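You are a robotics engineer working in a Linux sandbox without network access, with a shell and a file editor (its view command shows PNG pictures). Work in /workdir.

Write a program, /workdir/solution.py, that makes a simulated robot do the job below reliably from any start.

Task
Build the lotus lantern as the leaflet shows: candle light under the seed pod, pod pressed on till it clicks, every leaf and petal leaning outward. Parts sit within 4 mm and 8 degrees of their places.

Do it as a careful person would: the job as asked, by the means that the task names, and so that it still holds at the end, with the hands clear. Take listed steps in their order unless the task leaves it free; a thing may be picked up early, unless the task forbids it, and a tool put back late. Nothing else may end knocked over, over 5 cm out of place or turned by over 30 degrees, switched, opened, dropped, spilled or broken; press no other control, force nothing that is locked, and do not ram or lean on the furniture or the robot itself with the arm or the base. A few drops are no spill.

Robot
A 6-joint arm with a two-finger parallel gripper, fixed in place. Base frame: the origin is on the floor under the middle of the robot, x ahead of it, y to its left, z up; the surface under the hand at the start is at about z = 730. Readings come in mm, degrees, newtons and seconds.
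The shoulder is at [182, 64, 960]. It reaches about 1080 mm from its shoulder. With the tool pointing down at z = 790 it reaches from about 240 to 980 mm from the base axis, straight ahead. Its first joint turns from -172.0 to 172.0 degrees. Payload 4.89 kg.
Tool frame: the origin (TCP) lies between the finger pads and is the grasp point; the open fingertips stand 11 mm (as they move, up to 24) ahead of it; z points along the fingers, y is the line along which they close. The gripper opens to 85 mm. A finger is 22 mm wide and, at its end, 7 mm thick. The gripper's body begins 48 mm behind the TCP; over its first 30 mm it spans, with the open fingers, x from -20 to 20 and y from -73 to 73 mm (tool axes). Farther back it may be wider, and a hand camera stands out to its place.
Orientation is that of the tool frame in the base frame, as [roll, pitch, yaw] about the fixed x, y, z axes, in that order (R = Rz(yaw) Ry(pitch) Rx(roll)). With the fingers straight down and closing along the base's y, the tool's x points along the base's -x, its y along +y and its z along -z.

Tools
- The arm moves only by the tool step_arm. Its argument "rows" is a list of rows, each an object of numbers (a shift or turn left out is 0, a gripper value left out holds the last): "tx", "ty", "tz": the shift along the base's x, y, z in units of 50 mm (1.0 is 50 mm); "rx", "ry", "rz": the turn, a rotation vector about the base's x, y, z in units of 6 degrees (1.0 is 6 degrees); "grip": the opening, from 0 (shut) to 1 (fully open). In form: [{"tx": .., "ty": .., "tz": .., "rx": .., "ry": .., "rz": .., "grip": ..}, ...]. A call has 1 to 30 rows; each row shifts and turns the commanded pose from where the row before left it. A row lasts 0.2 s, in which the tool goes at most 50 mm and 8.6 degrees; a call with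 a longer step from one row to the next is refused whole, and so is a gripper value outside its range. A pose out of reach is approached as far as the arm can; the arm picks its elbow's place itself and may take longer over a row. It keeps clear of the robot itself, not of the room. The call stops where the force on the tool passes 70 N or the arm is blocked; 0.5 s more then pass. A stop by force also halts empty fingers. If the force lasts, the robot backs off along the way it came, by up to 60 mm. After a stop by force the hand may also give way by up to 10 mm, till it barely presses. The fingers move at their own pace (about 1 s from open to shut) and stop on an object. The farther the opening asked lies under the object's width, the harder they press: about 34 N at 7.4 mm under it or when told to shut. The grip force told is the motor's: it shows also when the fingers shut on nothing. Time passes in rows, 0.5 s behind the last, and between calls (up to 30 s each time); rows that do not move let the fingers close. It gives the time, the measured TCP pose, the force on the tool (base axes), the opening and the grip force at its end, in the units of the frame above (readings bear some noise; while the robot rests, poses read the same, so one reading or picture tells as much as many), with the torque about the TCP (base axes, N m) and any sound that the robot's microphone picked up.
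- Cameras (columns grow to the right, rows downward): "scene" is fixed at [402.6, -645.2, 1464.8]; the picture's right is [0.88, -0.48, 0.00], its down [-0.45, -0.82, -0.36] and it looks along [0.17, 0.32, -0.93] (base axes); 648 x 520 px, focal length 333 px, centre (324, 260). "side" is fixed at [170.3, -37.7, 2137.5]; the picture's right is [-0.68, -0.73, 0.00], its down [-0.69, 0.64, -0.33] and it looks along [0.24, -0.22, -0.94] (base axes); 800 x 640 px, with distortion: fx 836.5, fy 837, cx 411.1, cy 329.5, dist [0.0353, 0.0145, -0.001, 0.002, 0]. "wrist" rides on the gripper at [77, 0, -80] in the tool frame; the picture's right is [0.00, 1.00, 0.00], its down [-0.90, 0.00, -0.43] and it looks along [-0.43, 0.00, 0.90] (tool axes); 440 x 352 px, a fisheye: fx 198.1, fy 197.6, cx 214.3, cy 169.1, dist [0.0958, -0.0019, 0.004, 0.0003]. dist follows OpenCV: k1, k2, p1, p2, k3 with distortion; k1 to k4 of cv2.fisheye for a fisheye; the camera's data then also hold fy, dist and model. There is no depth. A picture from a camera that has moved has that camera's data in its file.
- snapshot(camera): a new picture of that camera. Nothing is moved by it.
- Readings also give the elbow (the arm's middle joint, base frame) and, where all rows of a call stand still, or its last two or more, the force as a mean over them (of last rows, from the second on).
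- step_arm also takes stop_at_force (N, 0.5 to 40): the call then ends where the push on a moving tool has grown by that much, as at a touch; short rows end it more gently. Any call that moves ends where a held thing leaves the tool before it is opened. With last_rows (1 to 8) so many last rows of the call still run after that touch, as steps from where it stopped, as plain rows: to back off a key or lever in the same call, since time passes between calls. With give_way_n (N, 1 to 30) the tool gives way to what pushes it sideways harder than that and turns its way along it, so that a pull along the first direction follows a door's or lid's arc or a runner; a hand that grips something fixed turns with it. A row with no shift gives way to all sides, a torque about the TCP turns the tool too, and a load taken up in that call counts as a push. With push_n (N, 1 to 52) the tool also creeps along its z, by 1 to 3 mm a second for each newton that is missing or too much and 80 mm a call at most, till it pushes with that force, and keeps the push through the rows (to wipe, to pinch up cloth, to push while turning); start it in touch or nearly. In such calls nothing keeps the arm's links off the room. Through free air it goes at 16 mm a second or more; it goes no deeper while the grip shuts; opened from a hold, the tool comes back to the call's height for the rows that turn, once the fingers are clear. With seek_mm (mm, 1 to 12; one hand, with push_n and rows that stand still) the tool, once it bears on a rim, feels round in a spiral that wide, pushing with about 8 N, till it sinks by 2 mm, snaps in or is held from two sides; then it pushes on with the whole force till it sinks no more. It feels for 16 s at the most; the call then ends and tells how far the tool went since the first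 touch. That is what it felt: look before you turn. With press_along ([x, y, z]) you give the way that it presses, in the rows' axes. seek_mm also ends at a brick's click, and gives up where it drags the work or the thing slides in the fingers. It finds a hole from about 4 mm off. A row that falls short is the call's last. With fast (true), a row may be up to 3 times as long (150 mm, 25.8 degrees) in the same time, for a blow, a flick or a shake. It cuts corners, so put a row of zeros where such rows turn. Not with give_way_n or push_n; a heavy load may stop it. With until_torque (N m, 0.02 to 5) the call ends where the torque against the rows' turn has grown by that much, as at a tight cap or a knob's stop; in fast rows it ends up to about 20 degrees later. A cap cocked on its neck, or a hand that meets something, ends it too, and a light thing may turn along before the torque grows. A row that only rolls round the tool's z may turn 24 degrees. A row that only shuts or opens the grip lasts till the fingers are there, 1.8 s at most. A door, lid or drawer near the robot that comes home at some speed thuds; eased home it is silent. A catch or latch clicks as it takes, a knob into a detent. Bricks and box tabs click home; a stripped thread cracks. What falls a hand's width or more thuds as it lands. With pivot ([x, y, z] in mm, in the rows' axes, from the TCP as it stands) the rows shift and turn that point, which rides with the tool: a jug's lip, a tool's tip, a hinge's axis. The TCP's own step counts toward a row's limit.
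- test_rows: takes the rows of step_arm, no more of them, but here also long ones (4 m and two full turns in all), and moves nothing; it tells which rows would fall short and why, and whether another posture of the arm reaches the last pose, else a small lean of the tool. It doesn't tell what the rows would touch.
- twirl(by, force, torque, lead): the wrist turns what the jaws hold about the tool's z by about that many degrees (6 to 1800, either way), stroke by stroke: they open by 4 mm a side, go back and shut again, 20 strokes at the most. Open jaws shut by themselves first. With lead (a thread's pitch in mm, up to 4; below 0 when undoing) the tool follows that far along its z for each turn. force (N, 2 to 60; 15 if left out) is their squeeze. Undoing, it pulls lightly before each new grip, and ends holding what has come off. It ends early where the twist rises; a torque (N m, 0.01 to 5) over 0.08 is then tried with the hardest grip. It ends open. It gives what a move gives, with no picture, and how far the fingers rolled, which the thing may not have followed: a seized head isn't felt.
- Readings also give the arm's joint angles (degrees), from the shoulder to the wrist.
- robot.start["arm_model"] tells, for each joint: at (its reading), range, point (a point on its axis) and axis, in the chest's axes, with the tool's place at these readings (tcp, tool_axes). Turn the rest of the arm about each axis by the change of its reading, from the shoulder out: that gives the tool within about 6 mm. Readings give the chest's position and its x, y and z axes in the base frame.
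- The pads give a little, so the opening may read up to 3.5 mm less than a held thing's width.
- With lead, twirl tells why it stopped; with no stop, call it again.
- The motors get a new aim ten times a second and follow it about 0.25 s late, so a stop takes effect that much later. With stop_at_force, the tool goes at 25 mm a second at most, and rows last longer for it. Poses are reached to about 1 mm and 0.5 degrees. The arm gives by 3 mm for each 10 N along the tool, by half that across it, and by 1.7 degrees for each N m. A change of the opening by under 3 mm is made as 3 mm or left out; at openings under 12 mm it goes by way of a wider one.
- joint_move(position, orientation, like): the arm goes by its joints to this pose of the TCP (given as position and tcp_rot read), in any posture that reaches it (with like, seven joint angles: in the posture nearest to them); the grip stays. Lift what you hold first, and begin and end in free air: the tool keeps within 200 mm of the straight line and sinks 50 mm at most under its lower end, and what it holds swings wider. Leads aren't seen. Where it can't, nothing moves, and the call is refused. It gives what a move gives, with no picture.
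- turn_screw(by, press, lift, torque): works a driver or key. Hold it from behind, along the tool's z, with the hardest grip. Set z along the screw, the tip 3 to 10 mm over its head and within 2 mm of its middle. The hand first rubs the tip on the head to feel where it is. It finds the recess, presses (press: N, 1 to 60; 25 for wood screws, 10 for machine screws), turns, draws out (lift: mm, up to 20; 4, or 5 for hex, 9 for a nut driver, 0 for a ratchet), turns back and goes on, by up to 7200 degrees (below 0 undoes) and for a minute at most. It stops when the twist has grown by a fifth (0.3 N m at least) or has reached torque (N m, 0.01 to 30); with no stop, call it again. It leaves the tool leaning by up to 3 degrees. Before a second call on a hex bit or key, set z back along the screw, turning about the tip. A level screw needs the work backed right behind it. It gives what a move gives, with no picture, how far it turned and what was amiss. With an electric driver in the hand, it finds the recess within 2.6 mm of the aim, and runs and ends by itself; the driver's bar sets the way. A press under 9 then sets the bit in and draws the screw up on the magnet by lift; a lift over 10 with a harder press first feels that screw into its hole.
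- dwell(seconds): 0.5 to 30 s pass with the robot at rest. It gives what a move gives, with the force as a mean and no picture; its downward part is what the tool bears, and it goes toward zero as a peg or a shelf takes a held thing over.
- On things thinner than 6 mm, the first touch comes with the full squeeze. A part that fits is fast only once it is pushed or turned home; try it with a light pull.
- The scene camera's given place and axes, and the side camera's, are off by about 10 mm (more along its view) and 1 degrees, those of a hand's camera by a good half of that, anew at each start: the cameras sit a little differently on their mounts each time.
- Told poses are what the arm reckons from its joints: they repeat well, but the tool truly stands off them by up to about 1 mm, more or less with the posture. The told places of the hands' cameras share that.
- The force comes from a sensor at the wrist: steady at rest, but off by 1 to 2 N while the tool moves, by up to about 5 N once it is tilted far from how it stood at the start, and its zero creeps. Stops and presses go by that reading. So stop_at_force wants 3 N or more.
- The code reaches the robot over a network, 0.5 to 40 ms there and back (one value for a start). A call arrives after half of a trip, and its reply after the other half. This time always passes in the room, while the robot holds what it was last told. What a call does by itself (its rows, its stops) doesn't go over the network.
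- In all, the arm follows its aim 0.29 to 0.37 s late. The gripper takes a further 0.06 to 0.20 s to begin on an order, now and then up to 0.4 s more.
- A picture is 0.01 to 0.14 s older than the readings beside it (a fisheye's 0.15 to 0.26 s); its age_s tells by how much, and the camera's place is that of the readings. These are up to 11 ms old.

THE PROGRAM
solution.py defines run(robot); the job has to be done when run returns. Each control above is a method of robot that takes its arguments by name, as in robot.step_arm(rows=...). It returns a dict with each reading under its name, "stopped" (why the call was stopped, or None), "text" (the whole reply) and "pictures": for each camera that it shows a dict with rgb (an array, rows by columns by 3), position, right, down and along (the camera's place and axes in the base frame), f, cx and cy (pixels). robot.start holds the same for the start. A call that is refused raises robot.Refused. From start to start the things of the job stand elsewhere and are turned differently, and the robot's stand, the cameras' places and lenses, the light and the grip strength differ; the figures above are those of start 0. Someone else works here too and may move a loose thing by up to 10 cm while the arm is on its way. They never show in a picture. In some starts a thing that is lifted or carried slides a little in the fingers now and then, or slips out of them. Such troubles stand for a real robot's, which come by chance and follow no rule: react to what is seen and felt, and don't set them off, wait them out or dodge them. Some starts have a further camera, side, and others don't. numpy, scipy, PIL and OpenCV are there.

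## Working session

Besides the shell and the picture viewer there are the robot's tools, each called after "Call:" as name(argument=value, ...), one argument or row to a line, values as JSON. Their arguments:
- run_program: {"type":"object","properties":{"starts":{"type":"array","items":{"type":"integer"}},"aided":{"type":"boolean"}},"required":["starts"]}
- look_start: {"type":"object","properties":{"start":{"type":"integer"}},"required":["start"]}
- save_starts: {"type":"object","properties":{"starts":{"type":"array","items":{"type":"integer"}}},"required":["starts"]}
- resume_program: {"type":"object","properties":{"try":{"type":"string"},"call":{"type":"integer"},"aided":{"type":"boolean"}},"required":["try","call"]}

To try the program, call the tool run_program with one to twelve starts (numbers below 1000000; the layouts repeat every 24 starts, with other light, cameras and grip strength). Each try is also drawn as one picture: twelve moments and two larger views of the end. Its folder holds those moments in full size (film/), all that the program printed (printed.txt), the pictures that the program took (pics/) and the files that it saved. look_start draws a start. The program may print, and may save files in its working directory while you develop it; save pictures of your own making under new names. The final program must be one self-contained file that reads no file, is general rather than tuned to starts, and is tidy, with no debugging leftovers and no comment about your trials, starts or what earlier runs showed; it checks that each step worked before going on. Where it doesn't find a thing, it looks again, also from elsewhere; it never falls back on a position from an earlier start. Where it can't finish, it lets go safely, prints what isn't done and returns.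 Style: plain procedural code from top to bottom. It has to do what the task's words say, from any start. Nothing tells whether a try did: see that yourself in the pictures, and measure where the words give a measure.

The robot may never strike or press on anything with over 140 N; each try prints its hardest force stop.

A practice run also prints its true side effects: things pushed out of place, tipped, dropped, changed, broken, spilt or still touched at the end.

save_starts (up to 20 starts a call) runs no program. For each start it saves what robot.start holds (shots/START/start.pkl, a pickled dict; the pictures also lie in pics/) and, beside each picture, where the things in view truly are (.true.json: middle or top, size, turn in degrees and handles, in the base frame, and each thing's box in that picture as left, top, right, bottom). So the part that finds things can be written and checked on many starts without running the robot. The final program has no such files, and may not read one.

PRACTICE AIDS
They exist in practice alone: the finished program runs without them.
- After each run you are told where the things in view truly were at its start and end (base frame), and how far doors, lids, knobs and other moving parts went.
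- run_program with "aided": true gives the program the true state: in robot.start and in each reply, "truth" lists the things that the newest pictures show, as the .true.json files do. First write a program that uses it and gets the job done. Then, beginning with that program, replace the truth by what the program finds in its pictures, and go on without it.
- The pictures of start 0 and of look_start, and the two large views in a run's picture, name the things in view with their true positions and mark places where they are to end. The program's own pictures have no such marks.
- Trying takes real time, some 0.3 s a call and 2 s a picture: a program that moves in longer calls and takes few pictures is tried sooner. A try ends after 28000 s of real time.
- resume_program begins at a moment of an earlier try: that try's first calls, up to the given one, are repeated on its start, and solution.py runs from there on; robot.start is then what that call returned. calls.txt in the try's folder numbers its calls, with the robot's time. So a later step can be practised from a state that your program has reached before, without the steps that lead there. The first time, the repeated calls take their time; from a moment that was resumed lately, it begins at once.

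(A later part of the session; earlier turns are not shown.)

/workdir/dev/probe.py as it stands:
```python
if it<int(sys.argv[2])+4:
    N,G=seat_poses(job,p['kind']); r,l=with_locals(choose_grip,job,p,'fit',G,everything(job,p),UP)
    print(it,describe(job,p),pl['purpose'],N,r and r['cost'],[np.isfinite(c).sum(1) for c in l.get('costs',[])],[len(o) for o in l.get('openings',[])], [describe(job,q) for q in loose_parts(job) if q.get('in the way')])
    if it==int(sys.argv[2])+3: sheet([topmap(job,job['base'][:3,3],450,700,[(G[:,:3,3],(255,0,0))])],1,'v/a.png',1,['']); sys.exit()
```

```bash
cd /workdir; cat src/e_find.py
```

```text
# ---------------------------------------------------------------- finding things

WOOD = np.array([140.0, 106.0, 78.0])  # the bench's colour in neutral light
SURE, LIKELY = 1.1, 0.8  # merits with which a part counts as found
TINTS = {"green": (-0.7, 1.0, -0.3), "pink": (0.6, -1.2, 0.6), "white": (-0.6, 0.0, 1.0),
         "candle": (0.7, -1.2, 0.3), "pod": (0.0, 0.7, -0.9)} | dict.fromkeys(RACKS, (-0.2, 0.0, 0.0))


def measure_wood(job, views):
    """The bench's colour around the base; all other colours are judged against it."""
    spots = apply(job["base"], np.vstack([circle(radius, 0, 90) for radius in range(110, 300, 20)]))
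    colours = [sample(view["rgb"], project(view, spots))[sample(view["clear"], project(view, spots)) > 0] for view in views]
    job["wood"] = np.median(tones(np.vstack(colours)), axis=0)
    job["balance"] = (WOOD / np.median(np.vstack(colours), axis=0)).astype(np.float32)


def read_colours(job, view):
    """Adds a map for each colour: 100 where the picture has it, -100 where it hasn't, 0 where it can't tell."""
    magenta, blue, light = np.moveaxis(tones(cv2.GaussianBlur(view["rgb"], (0, 0), 0.6)) - job["wood"], -1, 0)
    wood = ramp(np.abs(magenta), 0.16, 0.08) * ramp(np.abs(blue), 0.26, 0.16) * ramp(light, -0.9, -0.6)
    bench = light[wood * view["clear"] > 0.9]
    light = light - (np.percentile(bench, 45) if len(bench) > 2000 else 0)
    pale = ramp(blue, 0.13, 0.26) * ramp(np.abs(magenta - 0.05), 0.3, 0.15) * ramp(light, -0.65, -0.35)
    shares = {"green": ramp(magenta - 0.5 * light, -0.5, -0.9) * ramp(blue - 0.5 * magenta, 0.35, 0.5),
              "pink": ramp(magenta, 0.11, 0.24) * ramp(blue, -0.35, -0.15) * ramp(light, -1.0, -0.7),
              "white": pale * ramp(np.abs(magenta - 0.05), 0.2, 0.1) * ramp(light, -0.35, -0.05),
              "yellow": ramp(magenta, -0.12, -0.25) * ramp(blue - 0.5 * magenta, 0.36, 0.24) * ramp(light, -1.0, -0.7),
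              "red": ramp(magenta, 0.2, 0.4) * ramp(blue, -0.03, -0.15),
              "dark": ramp(light, -0.3, -0.7) * ramp(np.abs(magenta), 0.4, 0.2),
              "board": 0.5 + wood * np.clip(light - 0.1, -0.5, 0.5), "wood": wood, "pale": pale,
              "edge": cv2.blur(ramp(cv2.morphologyEx(light, cv2.MORPH_GRADIENT, np.ones((3, 3))), 0.04, 0.16), (3, 3))}
    view["maps"] = {name: ((200 * share - 100) * view["clear"]).astype(np.int16) for name, share in shares.items()}
    return view


def motions(steps):
    """Many motions at once, each from a shift and a rotation vector."""
    poses = np.tile(np.eye(4), (len(steps), 1, 1))
    poses[:, :3, :3] = Rotation.from_rotvec(steps[:, 3:], degrees=True).as_matrix()
    poses[:, :3, 3] = steps[:, :3]
    return poses


def apply_all(poses, points):
    return points @ np.swapaxes(poses[..., :3, :3], -1, -2) + poses[..., None, :3, 3]


def best_views(views, point, count):
    """The pictures that show a place nearest and most freely."""
    around = point + circle(28, 0, 8)
    worth = np.array([sample(view["clear"], project(view, around)).mean() ** 2
                      / np.linalg.norm(view["pose"][:3, 3] - point) for view in views])
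    return [views[k] for k in np.argsort(-worth)[:min(count, max(3, np.sum(worth > 0.3 * worth.max())))]]


def likeness(views, shape, poses):
    """For each pose, how well the thing's pattern of colours lies on the pictures: 1 at the best."""
    total, pattern = np.zeros(len(poses)), shape["pattern"]
    for colour, weight, points in pattern:
        points = apply_all(poses, points).astype(np.float32)
        for view in views:
            total += weight * sample(view["maps"][colour], project(view, points)).mean(1)
    return total / (100 * max(len(views), 1) * sum(abs(weight) for _, weight, _ in pattern))


def oddness(shape, poses, base):
    """How unlikely it is that a part rests like that: sunk into the bench, in the air beside the lantern, or oddly tipped."""
    lowest = apply_all(poses, np.vstack([hull[::1 + len(hull) // 16] for hull in shape["hulls"]]))[..., 2].min(1) - TABLE
    upright = np.maximum(poses[:, 2, :3] @ shape["rest"][2, :3], poses[:, 2, 2])
    aside = ramp(np.linalg.norm(poses[:, :2, 3] - base[:2, 3], axis=1), 120, 170)
    return ramp(lowest, -1, -40) + 0.04 * ramp(lowest, 2, 12) + aside * ramp(lowest, 16, 200) + 0.08 * ramp(upright, 1, 0)


def search(views, shape, poses, spread, keep, base=None):
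    """Improves the most likely of the poses by ever smaller random steps. Gives poses and scores, the best first."""
    chance = np.random.default_rng(1)

    def rate(trials):
        return likeness(views, shape, trials) - (0 if base is None else oddness(shape, trials, base))

    scores, marks, chosen = rate(poses), apply_all(poses, shape["cloud"][::len(shape["cloud"]) // 8]), []
    for _ in range(keep):
        chosen.append(scores.argmax())
        scores[np.abs(marks - marks[chosen[-1]]).max((1, 2)) < 8 * spread[0]] -= 9
    poses = poses[chosen]
    for size in 0.8 ** np.arange(10):
        steps = chance.normal(size=(24, 6)) * spread * size
        steps = np.vstack([steps, -steps])
        centres = np.array([shift(*apply(pose, shape["centre"])) for pose in poses])
        trials = centres[:, None] @ motions(steps) @ (inverse(centres) @ poses)[:, None]
        order = np.argsort(-rate(trials.reshape(-1, 4, 4)).reshape(keep, -1), axis=1)
        poses = centres @ motions(np.array([.35, .25, .17, .13, .1]) @ steps[order[:, :5]]) @ inverse(centres) @ poses
    scores = rate(poses)
    return poses[np.argsort(-scores)], np.sort(scores)[::-1]


def level_poses(frame, xs, ys, angles):
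    return frame @ motions(grid(xs, ys, [0], [0], [0], angles))


def thing(kind, pose, **more):
    cloud = apply(pose, SHAPES[kind]["cloud"])
    return {"kind": kind, "pose": pose, "cloud": cloud, "tree": cKDTree(cloud),
            "centre": apply(pose, SHAPES[kind]["centre"]), **more}


def find_bench(job, views):
    """The frame of the work place: at the base, with x toward the leaflet. Tells how well the leaflet is seen."""
    poses = np.vstack([level_poses(job["base"] @ turn(z=angle), np.arange(100, 320, 12), np.arange(-120, 121, 30), [0])
                       for angle in range(0, 360, 6)])
    poses, scores = search(views, SHAPES["leaflet"], poses, (5, 12, 0, 0, 0, 2), 3)
    job["bench"] = shift(*job["base"][:3, 3]) @ turn(z=heading(poses[0][:3, 0]))
    job["fixtures"] = [thing("leaflet", poses[0])]
    return scores[0]


def find_fixture(views, kind, poses):
    """A fixed thing, at or near the best of many poses."""
    scores = np.zeros(len(poses))
    _, patches = np.unique(np.round((poses[:, :2, 3] - poses[0, :2, 3]) / 120), axis=0, return_inverse=True)
    for patch in range(patches.max() + 1):
        within = patches.ravel() == patch
        scores[within] = likeness(best_views(views, poses[within, :3, 3].mean(0), 5), SHAPES[kind], poses[within])
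    poses = poses[np.argsort(-scores)[:100]]
    poses, _ = search(best_views(views, poses[0][:3, 3], 8), SHAPES[kind], poses, (3, 4, 0, 0, 0, 1.2), 4)
    return thing(kind, poses[0])


def find_fixtures(job, views):
    """The leaflet, the leaflet and the stand of the kit beside it, the wall, and the three racks."""
    leaflet, bench = job["fixtures"][0]["pose"], job["bench"]
    theirs = find_fixture(views, "leaflet", level_poses(leaflet, [0], np.r_[-900:-440:15, 440:900:15], [0]))
    side = np.sign(apply(inverse(bench), theirs["centre"])[1])
    stand = find_fixture(views, "stand", level_poses(bench, np.arange(-60, 61, 3), side * np.arange(380, 580, 3), [0]))
    wall = thing("wall", stand["pose"] @ shift(y=-side * STAND_TO_WALL))
    job["fixtures"] = [find_fixture(views, "leaflet", leaflet[None]), theirs, stand, wall]
    poses = level_poses(bench, np.arange(-100, 101, 7), np.arange(-420, 421, 10), np.arange(-12, 13, 4))
    for kind in RACKS:
        for other in job["fixtures"]:
            poses = poses[other["tree"].query(poses[:, :3, 3], distance_upper_bound=25)[0] > 25]
        job["fixtures"].append(find_fixture(views, kind, poses))


def find_table(job, views):
    """The bare places on the bench this side of the other kit, and the stretch of the bench that they span."""
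    cells, theirs = grid(np.arange(-560, 480, 8), np.arange(-680, 681, 8), [0]), job["fixtures"][2]["centre"]
    cells = apply(job["bench"], cells[cells[:, 1] / apply(inverse(job["bench"]), theirs)[1] < 1.05]).astype(np.float32)
    job["bare"] = cKDTree(cells[chart(views, cells, ["wood"])[0] > 0.2])
    job["table"] = Delaunay(cv2.convexHull(job["bare"].data[:, :2].astype(np.float32))[:, 0])


def silhouette(view, corners, pitch):
    """Points along the outline of a convex body in a picture, with the ways along it and out of it."""
    ends = corners[cv2.convexHull(project(view, corners).astype(np.float32), returnPoints=False)[:, 0]]
    ways = np.roll(ends, -1, 0) - ends
    lengths = np.linalg.norm(ways, axis=1)
    marks = np.arange(pitch / 2, lengths.sum(), pitch)
    side = np.searchsorted(np.cumsum(lengths), marks)
    points = ends[side] + unit(ways[side]) * (marks - (np.cumsum(lengths) - lengths)[side])[:, None]
    outward = unit(np.cross(ways[side], points - view["pose"][:3, 3]))
    return points, unit(ways[side]), outward * np.sign(((points - corners.mean(0)) * outward).sum(1))[:, None]


def beside(view, points, corners, margin):
    """Which of the points show outside a convex body's outline, by some pixels."""
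    outline = cv2.convexHull(project(view, corners).astype(np.float32))
    return np.array([cv2.pointPolygonTest(outline, pixel, True) < -margin for pixel in project(view, points)], bool)


def unhidden(view, points, others):
    """Which of the points no other thing hides from the camera; others is a tree of those things' points."""
    clear = sample(view["clear"], project(view, points)) > 0
    if others is None:
        return clear
    rays = points[:, None] + unit(view["pose"][:3, 3] - points)[:, None] * np.arange(4, 100, 4.0)[:, None]
    return clear & np.isinf(others.query(rays, distance_upper_bound=2.8)[0]).all(1)


def edges(job, view, kind, pose, reach, others):
    """A part's edges in a picture: model points, their rates, how far off they are seen, weights, and their sort."""
    shape, camera = SHAPES[kind], apply(inverse(pose), view["pose"][:3, 3])
    if kind in RINGS:
        tab = shape["tab"] * (np.sign(camera[0]), 1, 1)
        free = beside(view, apply(pose, tab[0]), apply(pose, shape["rim"][0]), 2)
        lines = {"tab": tab[:, (tab[2] @ unit(camera) < 0.15) & free], "rim": shape["rim"], "rib": shape["rib"]}
        lines = {sort: (apply(pose, each[0]), *each[1:] @ pose[:3, :3].T) for sort, each in lines.items()}
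    else:
        hulls = [apply(pose, hull) for hull in shape["hulls"]]
        outlines = [np.array(silhouette(view, hull, 3.5)) for hull in hulls]
        lines = {"solid": np.hstack([each[:, beside(view, each[0], other, 1)] for each, other in zip(outlines, hulls[::-1])])}
    points, tangents, outward = (np.vstack(each) for each in zip(*lines.values()))
    sorts = np.repeat(list(lines), [len(each[0]) for each in lines.values()])
    pixels, normals, rates = cross_lines(view, points, tangents, outward)
    scale = np.linalg.norm(rates, axis=1)
    shown = unhidden(view, points, others) & ((rates * outward).sum(1) > 0.3 * scale)
    offsets, wire = np.arange(-reach, reach + 0.1, 0.25), (WIRE * scale * (sorts == "rim"))[:, None]

    def colours(extra):
        return profiles(view, pixels, normals, offsets + extra) * job["balance"]

    inner, outer = colours(-wire - 0.6) - colours(-wire + 0.6), colours(wire - 0.6) - colours(wire + 0.6)
    paler = np.maximum(outer @ TINTS["white"], 0)
    left, right = colours(-1.3), colours(1.3)
    # From close by, the wire round a white blade shows both its edges.
    both = np.sqrt(np.linalg.norm(outer, axis=2) * 0.3 + paler) + ramp(wire, 1, 1.25) * np.sqrt(np.linalg.norm(inner, axis=2) * 0.11)
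    scores = {"solid": inner @ TINTS[kind],
              "tab": np.linalg.norm(outer, axis=2) * 0.4 + paler,
              "rim": both ** 2 if kind == "white" else inner @ TINTS[kind] + 0.3 * paler,
              "rib": 0.4 * (np.linalg.norm(2 * colours(0) - left - right, axis=2) - np.linalg.norm(left - right, axis=2))}
    scores = np.select([(sorts == sort)[:, None] for sort in scores], list(scores.values()))
    misses, strength = peaks(scores * (1 - 0.35 * (offsets / reach) ** 2), offsets)
    misses -= np.where(sorts == "rim", -0.29 if kind == "white" else 0.07, 0.08 * (sorts == "tab"))
    return [each[shown] for each in (points, rates, misses, ramp(strength, 3, 10), sorts)]


def refine(job, views, kind, pose, others=None, reaches=(3.0, 2.0, 1.5, 1.5), prior=None):
    """Fits a part's edges to the pictures. Gives its pose and the share of its edges that are seen where they belong."""
    held, moved = np.diag([.1, .1, .1, .1, .1, .1]) if prior is None else prior, np.zeros(6)
    for reach in reaches:
        found = [edges(job, view, kind, pose, reach, others) for view in views]
        points, rates, misses, weights, sorts = (np.concatenate(each) for each in zip(*found))
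        centre = apply(pose, SHAPES[kind]["centre"])
        rows = motion_rows(points, rates, centre)
        step = solve(rows, misses, weights, 0.25 * reach, held, -held @ moved)
        pose, moved = nudge(pose, centre, step), moved + step
    agreed = weights * ramp(np.abs(misses - rows @ step), 0.9, 0.4)
    return pose, agreed.sum() / max(len(agreed), (35 if kind in RINGS else 15) * min(len(views), 3))


def without(views, things, kind):
    """The pictures, blank where known things could be taken for a kind of part. Blades of other colours can't."""
    hulls = [apply(each["pose"], hull) for each in things
             for hull in SHAPES[each["kind"]]["hulls"][each["kind"] in RINGS and each["kind"] != kind:]]
    colours, rest = {colour for colour, _, _ in SHAPES[kind]["pattern"]}, []
    for view in views:
        mask = np.zeros_like(view["clear"])
        for hull in hulls:
            if ((hull - view["pose"][:3, 3]) @ view["pose"][:3, 2]).min() > 0:
                cv2.fillConvexPoly(mask, cv2.convexHull(np.round(project(view, hull)).astype(np.int32)), 1)
        mask = cv2.dilate(mask, np.ones((3, 3))) > 0
        maps = {colour: np.where(mask, np.int16(-10), view["maps"][colour]) for colour in colours if mask.any()}
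        rest.append(dict(view, maps=view["maps"] | maps))
    return rest


def tree_near(things, point, reach):
    clouds = [other["cloud"][np.abs(other["cloud"] - point).max(1) < reach] for other in things]
    return cKDTree(np.vstack(clouds + [np.zeros(3)]), balanced_tree=False)


def lying_poses(kind, place, count, scatter=4.0):
    """Random ways for a part to lie or stand with its middle near a place."""
    shape, chance = SHAPES[kind], np.random.default_rng(2)
    if kind in RINGS:
        ways = [(shape["rest"], 4), (shape["rest"], 20), (shape["rest"], 20), (shape["rest"], 45), (np.eye(4), 3),
                (shape["overturned"], 4), (shape["overturned"], 35)]
    else:
        ways = [(np.eye(4), 0), (turn(y=90), 5)]
    poses = []
    for attitude, wobble in ways:
        steps = chance.normal(size=(count, 6)) * (1, 1, 1.5, 0, 0, 0) * scatter
        steps[:, 5] = np.arange(count) * 360 / count
        poses.append(motions(steps) @ motions(chance.normal(size=(count, 6)) * (0, 0, 0, wobble, wobble, 0)) @ attitude)
    return shift(*place) @ np.vstack(poses) @ shift(*-shape["centre"])


def chart(views, cells, colours):
    """For each colour, how much the pictures agree that the places have it: from -1 (not, or unseen) to 1."""
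    sums, weights = -25, 0.25
    for view in views:
        pixels = project(view, cells)
        weight = np.minimum(330 / np.linalg.norm(cells - view["pose"][:3, 3].astype(np.float32), axis=-1), 1) ** 3
        sums = sums + weight * np.array([sample(view["maps"][colour], pixels) for colour in colours])
        weights = weights + weight * sample(view["clear"], pixels)
    return sums / (100 * weights)


def fit_part(job, views, kind, place, others):
    """The best pose for a part near a place, and its merit: its likeness plus the share of its edges that are seen."""
    shape = SHAPES[kind]
    care = 1 + 2 * (np.linalg.norm(place[:2] - job["base"][:2, 3]) < 150 and any("seat" in part for part in job["parts"]))
    poses = lying_poses(kind, place, 300 * care, 7.0)
    poses, scores = search(views[:4], shape, poses, (2.5, 2.5, 2.5, 8, 8, 8), 6 * care, job["base"])
    poses = np.vstack([poses, lying_poses(kind, apply(poses[0], shape["centre"]), 200 * care, 2.5)])
    poses, scores = search(views, shape, poses, (1.5, 1.5, 1.5, 6, 6, 6), 5 * care, job["base"])
    fits = [refine(job, views, kind, pose, others) for pose in poses[scores > scores[0] - 0.08][:4 * care]]
    if kind in RINGS:
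        fits += [refine(job, views, kind, pose @ flip, others)
                 for pose, _ in sorted(fits, key=lambda fit: -fit[1])[:care] for flip in shape["flips"][:care]]
    poses, qualities = (np.array(each) for each in zip(*fits))
    merits = likeness(views, shape, poses) - oddness(shape, poses, job["base"]) + qualities
    return poses[merits.argmax()], merits.max()


def by_a_leaflet(job, point):
    """Whether a point is on or beside a leaflet, whose edges and drawings can pass for a white petal."""
    spots = [apply(inverse(leaflet["pose"]), point) for leaflet in job["fixtures"][:2]]
    return any(x > -20 and abs(y) < LEAFLET_HALF_WIDTH + 25 for x, y, _ in spots)


def find_parts(job, views, known, middle, half, least):
    """Adds to the known parts those that show with the least merit, in a rectangle about a place on the bench."""
    parts = list(known)
    if len(parts) == sum(COUNTS.values()):
        return parts
    axes = [np.arange(-h, h + 1, 6.0) for h in half] + [np.r_[6:80:11, 88:140:16]]
    frame = shift(*middle[:2], TABLE) @ turn(z=heading(job["bench"][:3, 0]))
    cells = apply(frame, grid(*axes)).astype(np.float32).reshape(*map(len, axes), 3)
    possible = (job["table"].find_simplex(cells[..., :2]) >= 0) & (np.linalg.norm(cells[..., :2] - AXIS[:2], axis=-1) > 220)
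    for leaflet in job["fixtures"][:2]:
        x, y, _ = np.moveaxis(apply(inverse(leaflet["pose"] @ turn(y=LEAFLET_LEAN)), cells), -1, 0)
        possible &= (x < -3 - 10 * (cells[..., 2] > TABLE + 20)) | (np.abs(y) > LEAFLET_HALF_WIDTH)
    possible &= (cells[..., 2] < TABLE + 90) | (np.linalg.norm(cells[..., :2] - job["base"][:2, 3], axis=-1) < 150)
    for kind, count in COUNTS.items():
        wanted, found = count - sum(part["kind"] == kind for part in parts), []
        if wanted <= 0:
            continue
        colour = SHAPES[kind]["pattern"][0][0]
        hints = without(views, parts + job["fixtures"][:2] * (kind == "white"), kind)
        shares = cv2.GaussianBlur(chart(hints, cells, [colour])[0], (0, 0), SHAPES[kind]["width"] / 30)
        shares[~possible] = -1
        trials = 0
        while shares.max() > -0.3 and trials < 2 * wanted + 3 and sum(part["merit"] > SURE for part in found) < wanted:
            place = cells[np.unravel_index(shares.argmax(), shares.shape)].astype(float)
            shares[np.linalg.norm((cells - place) * (1, 1, 0.7), axis=-1) < 20] = -1
            near = without(best_views(views, place, 6), parts + found, kind)
            if chart(near, place + circle(6, 0, 6), [colour]).mean() > -0.05:
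                trials += 1
                pose, merit = fit_part(job, near, kind, place, tree_near(parts + found + job["fixtures"], place, 130))
                if merit > (SURE if kind == "white" and by_a_leaflet(job, apply(pose, SHAPES[kind]["centre"])) else least):
                    found.append(thing(kind, pose, merit=merit))
        parts += sorted(found, key=lambda part: -part["merit"])[:wanted]
    return parts
```

```bash
cd /workdir; cat dev/hooks.py; cat dev/t63.py; cat dev/t20.py; cat dev/make.sh
```

```text
# ======== DEV HOOKS
import os, pickle, time, sys, traceback
np.set_printoptions(precision=1, suppress=True, linewidth=200); cv2.setNumThreads(1)
OUT = open('out.txt', 'w'); D = {'call': 0, 'time': 0, 'depth': 0, 'job': None}; REC = open('rec.pkl', 'wb')
def say(*a): print('%4d %4.0f' % (D['call'], D['time']), ' ' * D['depth'], *a, file=OUT, flush=True)
def rec(tag, **k):
    job = D['job']
    pickle.dump(dict(k, tag=tag, call=D['call'], parts=[(p['kind'], p['pose'], p.get('seat')) for p in job['parts']], fixtures=[(p['kind'], p['pose']) for p in job['fixtures']],
                     **{n: job.get(n) for n in ('base', 'eye', 'bench', 'load', 'tool', 'aim', 'width', 'wood', 'balance', 'tried', 'pushes', 'misses', 'opening', 'floor', 'focus', 'fresh')}), REC); REC.flush()
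class Spy:
    def __init__(s, r): s.r = r; s.start = r.start; s.Refused = r.Refused
    def __getattr__(s, n):
        def f(**k):
            if D['time'] > D.get('limit', 3300): raise TimeoutError
            D['call'] += 1; r = getattr(s.r, n)(**k); D['time'] = r.get('time_s', D['time'])
            h = [l for l in r['text'].split('\n') if 'heard' in l or 'out of reach' in l]
            if r.get('stopped') or h: say('!!', (r.get('stopped') or '')[:110], [x[:100] for x in h], r.get('contact_force'), r.get('gripper_width'))
            if n == 'snapshot' and r.get('truth'): D['truth'] = r['truth']
            return r
        return f
def desc(p):
    job = D['job']; c = apply(inverse(job['bench']), p['centre'])
    return '%s(%d,%d,z%d r%d t%d)' % (p['kind'], *c, np.hypot(*(p['centre'] - AXIS)[:2]), np.degrees(np.arccos(np.clip(p['pose'][2, 2], -1, 1))))
def pdesc(pl):
    if 'held' not in pl: return 'push %s n%d lean%d' % ((pl['path'][-1] @ D['job']['bench'][:3, :2]).round(), len(pl['path']), np.degrees(np.arccos(-pl['tool'][2, 2])))
    g = inverse(pl['held']); return '%s c%.1f w%.0f o%.0f lean%d t%d%s' % (pl['purpose'], pl['cost'], pl['width'], pl['opening'], np.degrees(np.arccos(-pl['tool'][2, 2])), np.degrees(np.arctan2(g[0, 2], -g[2, 2])), 'T' * int(g[0, 0] > 0))
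def hook(name, before=None, after=None, indent=0):
    f = globals()[name]
    def g(*a, **k):
        loc = {}
        def tr(frame, ev, arg):
            if frame.f_code is not f.__code__: return None
            loc['frame'] = frame; sys.settrace(None)
        m = before(*a, **k) if before else None
        D['depth'] += indent; sys.settrace(tr)
        r = f(*a, **k)
        D['depth'] -= indent
        if after: after(r, dict(loc.pop('frame').f_locals), m)
        return r
    globals()[name] = g
def setjob(job, reply): D['job'] = job
hook('take_reading', setjob)
def a_look(r, l, m): r['call'] = D['call']; rec('look')
hook('look', None, a_look)
hook('calibrate', None, lambda r, l, m: say('calibrate %.2f' % r, D['job']['base'][:3, 3]))
hook('find_table', None, lambda r, l, m: rec('table', bare=D['job']['bare'].data))
def a_upd(r, l, m):
    P = D['job']['parts']; far = lambda A, B: [p for p in A if not any(q['kind'] == p['kind'] and gap(q['pose'], p['pose'], [(0, 0, 0), SHAPES[p['kind']]['centre']]) < 7 and ('seat' in p) == ('seat' in q) for q in B)]
    new, gone = far(P, m), far(m, P)
    if new or gone: say('parts', len(P), 'new', ['%s %.2f' % (desc(p), p.get('merit', 9)) for p in new if len(new) < 9 or p.get('merit', 9) < 1.1], 'gone', [desc(p) for p in gone], 'doubted', len(l['doubted']))
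    rec('update', views=[v['call'] for v in l['views']], middle=l['middle'], half=l['half'])
hook('update_parts', lambda job, *a, **k: list(job['parts']), a_upd)
def b_task(job, part, plan): say('TASK', desc(part), pdesc(plan), 'm%.2f' % part.get('merit', 0), 'cpu%d' % time.process_time()); rec('task', part=(part['kind'], part['pose']), plan=plan)
hook('do_task', b_task, None, 1)
hook('approach', None, lambda r, l, m: say('approach', r is not None, 'q%.2f s%.1f' % (l['seen']['quality'], l['seen']['shown']) if 'seen' in l else '', l['seen']['centre'] - l['part']['centre'] if 'seen' in l else ''))
hook('take', lambda *a: D.update(w=None), lambda r, l, m: say('take', r, 'w', D.get('w')))
hook('held_back', None, lambda r, l, m: D.update(hb='%s@%.1f' % (r, l['step'])))
hook('push', None, lambda r, l, m: say('pushed at %.1f load %.1f went %.0f of %.0f' % (l['height'], l['load'], np.linalg.norm(l.get('stop', 0)), np.linalg.norm(l['path'][-1]))))
hook('set_grip', None, lambda r, l, m: D.update(w=D['job']['width']) if not D.get('w') else None)
def a_see(r, l, m):
    d = inverse(m) @ D['job']['load'][1]; rec('load', prior=m)
    say(' load q%.2f/k%.2f' % (l['quality'], l['kept']), d[:3, 3], turn_between(np.eye(4), d))
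hook('see_load', lambda job, v, m=0: job['load'][1], a_see)
hook('track_base', None, lambda r, l, m: say(' base q%.2f n%d' % (l['quality'], l['shown'].sum()), l['moved'][[0, 1, 5]]))
def b_press(job, kind, home): D['press'] = (home, [])
def a_press(r, l, m): say('press', r, ' '.join('%.1f:%.0f' % (z, f[2] - l['zero'][2]) for z, f in D.pop('press')[1][1:]), 'aside', l['aside'], D.pop('hb', ''))
hook('press_home', b_press, a_press)
hook('send', None, lambda r, l, m: D['press'][1].append((D['job']['tool'][2, 3] - D['press'][0][2, 3], D['job']['force'])) if 'press' in D else None)
hook('route', None, lambda r, l, m: say('ROUTE cost %.0f air %.0f arm %.0f' % (l['best'][0], air_room(D['job'], l['tools']).min(), arm_room(D['job'], l['tools']).min())) if l['best'][0] > 500 else None)
hook('fit_load', None, lambda r, l, m: say('FIT', r, l['kind'], l['choice'] and (l['numbers'][l['choice'][0]], round(float(l['choice'][1]), 1))))
hook('choose_rest', None, lambda r, l, m: say('PUT', l['choice'] and (float(l['extras'][l['choice'][0]]), round(float(l['choice'][1]), 1)), desc(thing(l['part']['kind'], r[0]))))
hook('tap_around', None, lambda r, l, m: say('TAP', r, l['count'], (l['spot'] - l['start'])[:3, 3] @ l['start'][:3, :3]))
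hook('open_lantern', None, lambda r, l, m: say('OPEN', r and desc(r[0])))
hook('search_lantern', lambda job, p: say('SEARCH LANTERN'))
def a_second(r, l, m):
    p = l['part']
    if 'seat' in p:
        off = inverse(D['job']['base'] @ seat(p['kind'], p['seat'])) @ r['pose']; ok = r['shown'] < .35 or (r['quality'] > .3 and sits_right(D['job'], r, p['seat']))
        D.setdefault('sits', []).append('%s%d q%.2f s%.1f d%.1f a%.0f%s' % (p['kind'][:2], p['seat'], r['quality'], r['shown'], np.linalg.norm(apply(off, 12 * UP) - 12 * UP), np.degrees(np.arccos(min(1, off[2, 2]))), '' if ok else ' BAD'))
hook('second_look', None, a_second)
hook('check_lantern', None, lambda r, l, m: (say('CHECK', r, ' | '.join(D.pop('sits', []))), rec('check', views=[v['call'] for v in l['views']])))
hook('survey', lambda job, s: (say('SURVEY', [desc(p) for p in loose_parts(job)]), rec('survey')))
def a_rack(r, l, m):
    g = gap(r['pose'], l['rack']['pose'], [(140, 0, 0), (-140, 0, 0)])
    if g > 3 or l['quality'] < .45: say('rack', l['kind'], 'moved %.1f q%.2f' % (g, l['quality']))
hook('track_rack', None, a_rack)
hook('find_base_again', None, lambda r, l, m: say('BASE AGAIN', r))
_run = run
def run(robot):
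    try: _run(Spy(robot))
    except Exception: say(traceback.format_exc()); print('CRASH')
    import resource; say('END cpu%d mem%d' % (time.process_time(), resource.getrusage(0).ru_maxrss / 1024))
from lab import *
tt=lambda g: np.round(np.degrees(np.arctan2(g[:,0,2],-g[:,2,2])))+1000*(g[:,0,0]>0)
job=state('018_start307',2053,'task'); job['load']=None; p=loose_parts(job)[0]; print(free_seats(job,'white'),job['base'][:3,3],heading(job['base'][:3,3]-AXIS),heading(job['base'][:3,0]))
g,w,poor=GRIPS['white']['fit']; ok=over_bench(p['pose']@g,w); print('takeable',np.unique(tt(g[ok]))[:6],np.unique(tt(g[ok&(tt(g)>500)]))[:4], p['cloud'][:,2].min()-TABLE)
def look(job,n):
    job['parts']=lantern(job,[(k,i) for k in COUNTS for i in range(COUNTS[k]) if (k,i)!=('white',n)]); note_tall_things(job); A=everything(job); pose=job['base']@seat('white',n)
    T=pose@g[ok]; c=grip_costs(job,T,w[ok],tree_near(A,pose[:3,3],230)); I=np.flatnonzero(np.isfinite(c)); cl=cloud_near(A,pose[:3,3]+50*UP,210)
    R=np.array([hand_room(T[i],w[0],apply(pose,SHAPES['white']['cloud']),cl)[0] for i in I]); t=tt(g[ok][I]); print(n,'head %.0f'%heading(pose[:3,0]),{int(u):round(float(R[t==u].max()),1) for u in np.unique(t) if R[t==u].max()>-.5})
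for n in range(6): look(job,n)
from lab import *
# dry run of the task order: every plan is taken to work
def settle(job,k,pose):
    c=apply(pose,SHAPES[k]['centre']); g=about(c,turn(z=heading(c-pose[:3,3])))@resting_poses(k,[np.r_[c[:2],TABLE]],SHAPES[k]['rest'])[0]
    return g if tree_near(everything(job),c,150).query(apply(g,SHAPES[k]['cloud']))[0].min()>4 else pose
for n in eval(sys.argv[1]):
    job=world(n); s=[]; t=time.time(); job['load']=None
    for it in range(70):
        steps=[k for k in COUNTS if free_seats(job,k)]
        if not steps: break
        task=next_task(job,steps[0])
        if not task: s.append('STUCK '+str([describe(job,p) for p in loose_parts(job) if p['kind']==steps[0]])); break
        p,pl=task
        if len(sys.argv)>2 and it>=int(sys.argv[2]): exec(open('dev/probe.py').read())
        job['parts']=[q for q in job['parts'] if q is not p]; note_tall_things(job); k=p['kind']
        job['pushes']=(job['pushes']+1)*(pl['purpose']=='push')
        if pl['purpose']=='push': job['parts'].append(thing(k,settle(job,k,pl['end']))); job['tried']+=[pl['tool'],p['pose']]; s.append(k[:2]+'PUSH%d'%len(pl['path']))
        else:
            job['load']=(k,pl['held']); job['tool']=pl['tool']; job['width']=pl['width']
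            if pl['purpose']=='fit':
                N,G=seat_poses(job,k); c=choose_goal(job,G,2-2*(G[:,:3,0]@unit((job['base'][:3,3]-AXIS)*(1,1,0)))**4); job['parts']+=lantern(job,[(k,N[c[0]])]); s.append('.' if pl['cost']<6 else '.%.0f'%pl['cost'])
            else:
                for G,e in handy_poses(job,p):
                    c=choose_goal(job,G,e)
                    if c: break
                g=G[c[0]]
                if k in RINGS and g[2,:3]@SHAPES[k]['rest'][2,:3]<.98: g=resting_poses(k,[np.r_[apply(g,SHAPES[k]['centre'])[:2],TABLE]],SHAPES[k]['rest'])[c[0]%12]
                job['parts'].append(thing(k,g)); job['tried'].append(pl['tool']); s.append(k[:2]+'%.0f'%pl['cost'])
            job['load']=None
        job['focus']=job['parts'][-1]['centre'] if pl['purpose']!='fit' else p['centre']; note_tall_things(job)
    print(n,'t%d'%(time.time()-t),' '.join(s),flush=True)
#!/bin/bash
cd /workdir; cat src/*.py > solution.py; [ "$1" = final ] || cat dev/hooks.py "$@" >> solution.py; python3 -m py_compile solution.py && wc -l solution.py
```

```bash
cd /workdir/dev; time python3 t63.py; cat lab.py | head -80; sed -n 1,60p ../src/c_shapes.py
```

```text
[2] [ 732.27 -333.04  729.74] -26.35366726556706 -2.2355156094108732
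takeable [ 4. 12. 20. 28. 36. 44.] [1036. 1044. 1052. 1060.] -0.3492027258271264
0 head 28 {4: 1.2, 12: 1.0, 20: 1.0, 1036: 0.5}
1 head 88 {4: 1.2, 12: 1.0, 20: 1.0, 1036: 0.5}
2 head 148 {1036: 0.5}
3 head -152 {4: 1.2, 12: 1.0, 20: 1.0, 1036: 0.5}
4 head -92 {4: 1.2, 12: 1.0, 20: 1.0, 1036: 0.5}
5 head -32 {4: 1.2, 12: 1.0, 20: 1.0}
import sys,pickle,glob,time,os; sys.path.insert(0,'/workdir/dev')
os.environ['OPENBLAS_NUM_THREADS']='1'
from sheet import sheet
for f in sorted(glob.glob('/workdir/src/*.py')): exec(compile(open(f).read(),f,'exec'))
np.set_printoptions(precision=2,suppress=True,linewidth=170); cv2.setNumThreads(1)
def survey(n):
    d=glob.glob(f'/workdir/runs/00[78]_start{n}')[0]; L=pickle.load(open(d+'/log.pkl','rb')); s=pickle.load(open(d+'/start.pkl','rb'))
    job={}; s.setdefault('text',''); take_reading(job,s); job['eye']=inverse(job['tool'])@make_view(s['pictures']['wrist'])['pose']; V=[]
    for l in L[:-1]:
        take_reading(job,l['state']); v=make_view(l['pictures']['wrist']); v.update(tool=job['tool'],width=job['width'],tag=l['tag']); V.append(v)
    T={}
    for l in [s]+L:
        for t in l.get('truth') or []: T[(t['name'],)+tuple(t['centre'])]=t
    job['truth']=list(T.values()); job['start']=s
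    return job,V
def overlay(v,sets,scale=3,crop=None,at=None):
    im=cv2.resize(v['rgb'],None,fx=scale,fy=scale,interpolation=cv2.INTER_CUBIC)
    for X,col in sets:
        u=(project(v,X)+.5)*scale-.5
        for a in u:
            if abs(a).max()<1e4: cv2.circle(im,(int(round(a[0])),int(round(a[1]))),1,col,-1)
    if crop:
        c=u.mean(0) if at is None else project(v,np.array(at,float))*scale; im=cv2.getRectSubPix(im,crop,(float(int(c[0])),float(int(c[1]))))
    return im
def calibrated(n):
    job,V=survey(n); job['eye'],job['base']=pickle.load(open('/workdir/dev/cal.pkl','rb'))[n]
    for v in V: mount(job,v)
    return job,V
def true_parts(job):
    out=[]
    for t in job['truth']:
        k=t['name'].split()[0]; c=SHAPES[k]['cloud']; mid=(c.min(0)+c.max(0))/2
        out.append({'kind':k,'pose':shift(*t['centre'])@turn(z=t['yaw'])@turn(y=t['tilt'])@shift(*-mid),'t':t,'mid':mid})
    return out
def surveyed(n):
    job,V=calibrated(n); measure_wood(job,V[3:8]); [read_colours(job,v) for v in V]
    job['bench'],F=pickle.load(open('/workdir/dev/fix.pkl','rb'))[n]; job['fixtures']=[thing(*f) for f in F]; find_table(job,V)
    return job,V
def compare(job,parts):
    out=[]
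    for t in true_parts(job):
        c=np.array(t['t']['centre']); P=[p for p in parts if p['kind']==t['kind']]
        if not P: out.append((t,None,np.full(5,99))); continue
        p=min(P,key=lambda p:np.linalg.norm(apply(p['pose'],t['mid'])-c)); R=p['pose']
        out.append((t,p,np.r_[apply(R,t['mid'])-c,((heading(R[:3,0])-t['t']['yaw']+180)%360-180)*abs(R[2,2]),np.degrees(np.arccos(R[2,2]))-t['t']['tilt']]))
    return out
def wire(v,k,pose): return np.vstack([silhouette(v,apply(pose,SHAPES[k]['hulls'][-1]),3.5)[0]]+([apply(pose,SHAPES[k][z][0]) for z in('rim','rib')] if k in RINGS else []))
def add_wall(job):
    F=job['fixtures']
    if len(F)==6: F.insert(3,thing('wall',F[2]['pose']@shift(y=-np.sign(apply(inverse(job['bench']),F[2]['centre'])[1])*STAND_TO_WALL)))
def world(n):
    f=f'/workdir/dev/world{n}.pkl'
    if not os.path.exists(f):
        job,V=surveyed(n); job.pop('start'); pickle.dump(job,open(f,'wb'))
    job=pickle.load(open(f,'rb')); job['fixtures']=[thing(t['kind'],t['pose']) for t in job['fixtures']]
    job['parts']=[thing(k,pose if k in RINGS else shift(*apply(pose,SHAPES[k]['centre'])[:2],730),merit=s) for k,pose,s,q in pickle.load(open(f'/workdir/dev/parts{n}.pkl','rb'))[0]]
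    job['tried']=[]; job['pushes']=job['misses']=0; job['focus']=job['tool'][:3,3]; add_wall(job); note_tall_things(job); return job
def describe(job,p):
    c=apply(inverse(job['bench']),p['centre']); return '%s(%d,%d,z%d r%d roll%d)'%(p['kind'],*c,np.hypot(*(p['centre']-AXIS)[:2]),np.degrees(np.arcsin(p['pose'][2,1])))
import json
def records(run):
    f=open(f'/workdir/runs/{run}/rec.pkl','rb'); R=[]
    try:
        while 1: R.append(pickle.load(f))
    except EOFError: return R
import functools; records=functools.cache(records)
def picture(run,call):
    F=sorted(glob.glob(f'/workdir/runs/{run}/pics/*_wrist.png'),key=lambda f:int(os.path.basename(f).split('_')[0])); C=[r['call'] for r in records(run) if r['tag']=='look']
    return cv2.imread(F[C.index(call)-len(C)])[...,::-1].copy()
def state(run,call,tag=None):
    R=records(run); r=[r for r in R if r['call']<=call and tag in (None,r['tag'])][-1]; job={'misses':0}|dict(r)
    job['parts']=[thing(k,p,**({} if s is None else {'seat':s})) for k,p,s in r['parts']]; job['fixtures']=[thing(*f) for f in r['fixtures']]
    for t in R:
        if t['tag']=='table': job['bare']=cKDTree(t['bare']); job['table']=Delaunay(cv2.convexHull(t['bare'][:,:2].astype(np.float32))[:,0])
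    add_wall(job); note_tall_things(job); job['R']=R; job['run']=run; return job
def getview(job,call):
    r=[r for r in job['R'] if r['call']==call and r['tag']=='look'][0]; p=json.load(open(f"/workdir/runs/{job['run']}/pics/000_wrist.json")); p['rgb']=picture(job['run'],call)
    v=make_view(p); v.update(tool=r['tool'],width=r['width'],call=call); return read_colours(job,mount(job,v))
def near_part(job,x,y): return min(loose_parts(job),key=lambda p:np.linalg.norm(apply(inverse(job['bench']),p['centre'])[:2]-(x,y)))
def topmap(job,centre,half=220,px=400,extra=()):


# ---------------------------------------------------------------- shapes

TABLE = 729.7
SOCKET_DEPTH = 14.0
RING_TOP = 50.0  # the height of the ring in the base's middle; the candle goes into it and the pod over it
DEPTHS = {"candle": 10.0, "pod": 12.0, "green": SOCKET_DEPTH, "pink": SOCKET_DEPTH, "white": SOCKET_DEPTH}
SAG = 3.0  # how far a petal tips outward in its socket
# The base's rings of sockets: count, radius, heading of the first, height of their mouths.
RINGS = {"green": (4, 78.0, 22.5, 30.0), "pink": (8, 56.0, 0.0, 42.0), "white": (6, 34.0, 30.0, 54.0)}
COUNTS = {"candle": 1, "pod": 1, "green": 4, "pink": 8, "white": 6}  # in the leaflet's order
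RACKS = "pink rack", "white rack", "green rack"
TAB = (2.35, 6.85, 26.0)  # half its thickness, half its width, its length
WIRE = 0.8  # the radius of the wire round a blade
LEAFLET_HALF_WIDTH, LEAFLET_LENGTH, LEAFLET_LEAN = 211.0, 305.0, 30.0
STAND_TO_WALL = 1065.0  # the wall closes the bench at the end away from the other kit
TIERS = ((91.0, 15.0), (68.0, 28.0), (46.0, 40.0))


def finger_tip(width):
    """How far the fingertips stand ahead of the TCP."""
    return np.sqrt(56.8 ** 2 - (width / 2 - 5.4) ** 2) - 32.0


def hand_pieces(width):
    """One half of the hand as convex pieces: half their breadth along the tool's x, and their y-z outline."""
    y, z = width / 2, finger_tip(width)
    return [(11.0, np.array([(y, z), (y + 7, z), (y + 7, z - 38), (y, z - 38)])),
            (9.0, np.array([(y + 7, z - 6), (y + 13, z - 6), (y + 13, z - 38), (y + 7, z - 38)])),
            (10.5, np.array([(y + 7, z - 31), (y + 14, z - 31), (y + 29.5, z - 46), (y + 2, z - 46)])),
            (19.5, np.array([(y + 3, z - 40), (y + 13, z - 42), (24, -82), (5, -76)])),
            (13.5, np.array([(y + 2, z - 45), (y + 27, z - 45), (y + 32, z - 50), (69 + y / 8, -84), (10, -88)])),
            (38.0, np.array([(0, -63), (22, -63), (42, -90), (42, -160), (0, -160)]))]


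def corners(piece):
    half, outline = piece
    return np.vstack([np.c_[np.full(len(outline), x), outline] for x in (-half, half)])


def block(low, high, pitch):
    """Points on the faces of a box."""
    points = grid(*[np.linspace(a, b, int(np.ceil((b - a) / pitch)) + 1) for a, b in zip(low, high)])
    return points[(np.isclose(points, low) | np.isclose(points, high)).any(1)]


def drum(radius, low, high, pitch):
    """Points on the side and the top of an upright cylinder."""
    rings = [(radius, z) for z in np.linspace(low, high, int((high - low) / pitch) + 2)]
    rings += [(r, high) for r in np.arange(radius - pitch, 0, -pitch)]
    return np.vstack([circle(r, z, int(2 * np.pi * r / pitch) + 2) for r, z in rings])


def petal_shape(colour, root, lean, length, half_widths, rim_bow, rib_bow, rest_tilt):
    """A petal in its own frame: the origin at the tab's end, z up the tab, and leaning toward x."""
    blade = shift(root[0], 0, root[1]) @ turn(y=lean)
    half_width = CubicSpline([0, .04, .12, .25, .42, .6, .78, .92, 1], half_widths + [0.3])

    def on_blade(along, across):
real	0m1.819s
user	0m1.592s
sys	0m0.156s
```

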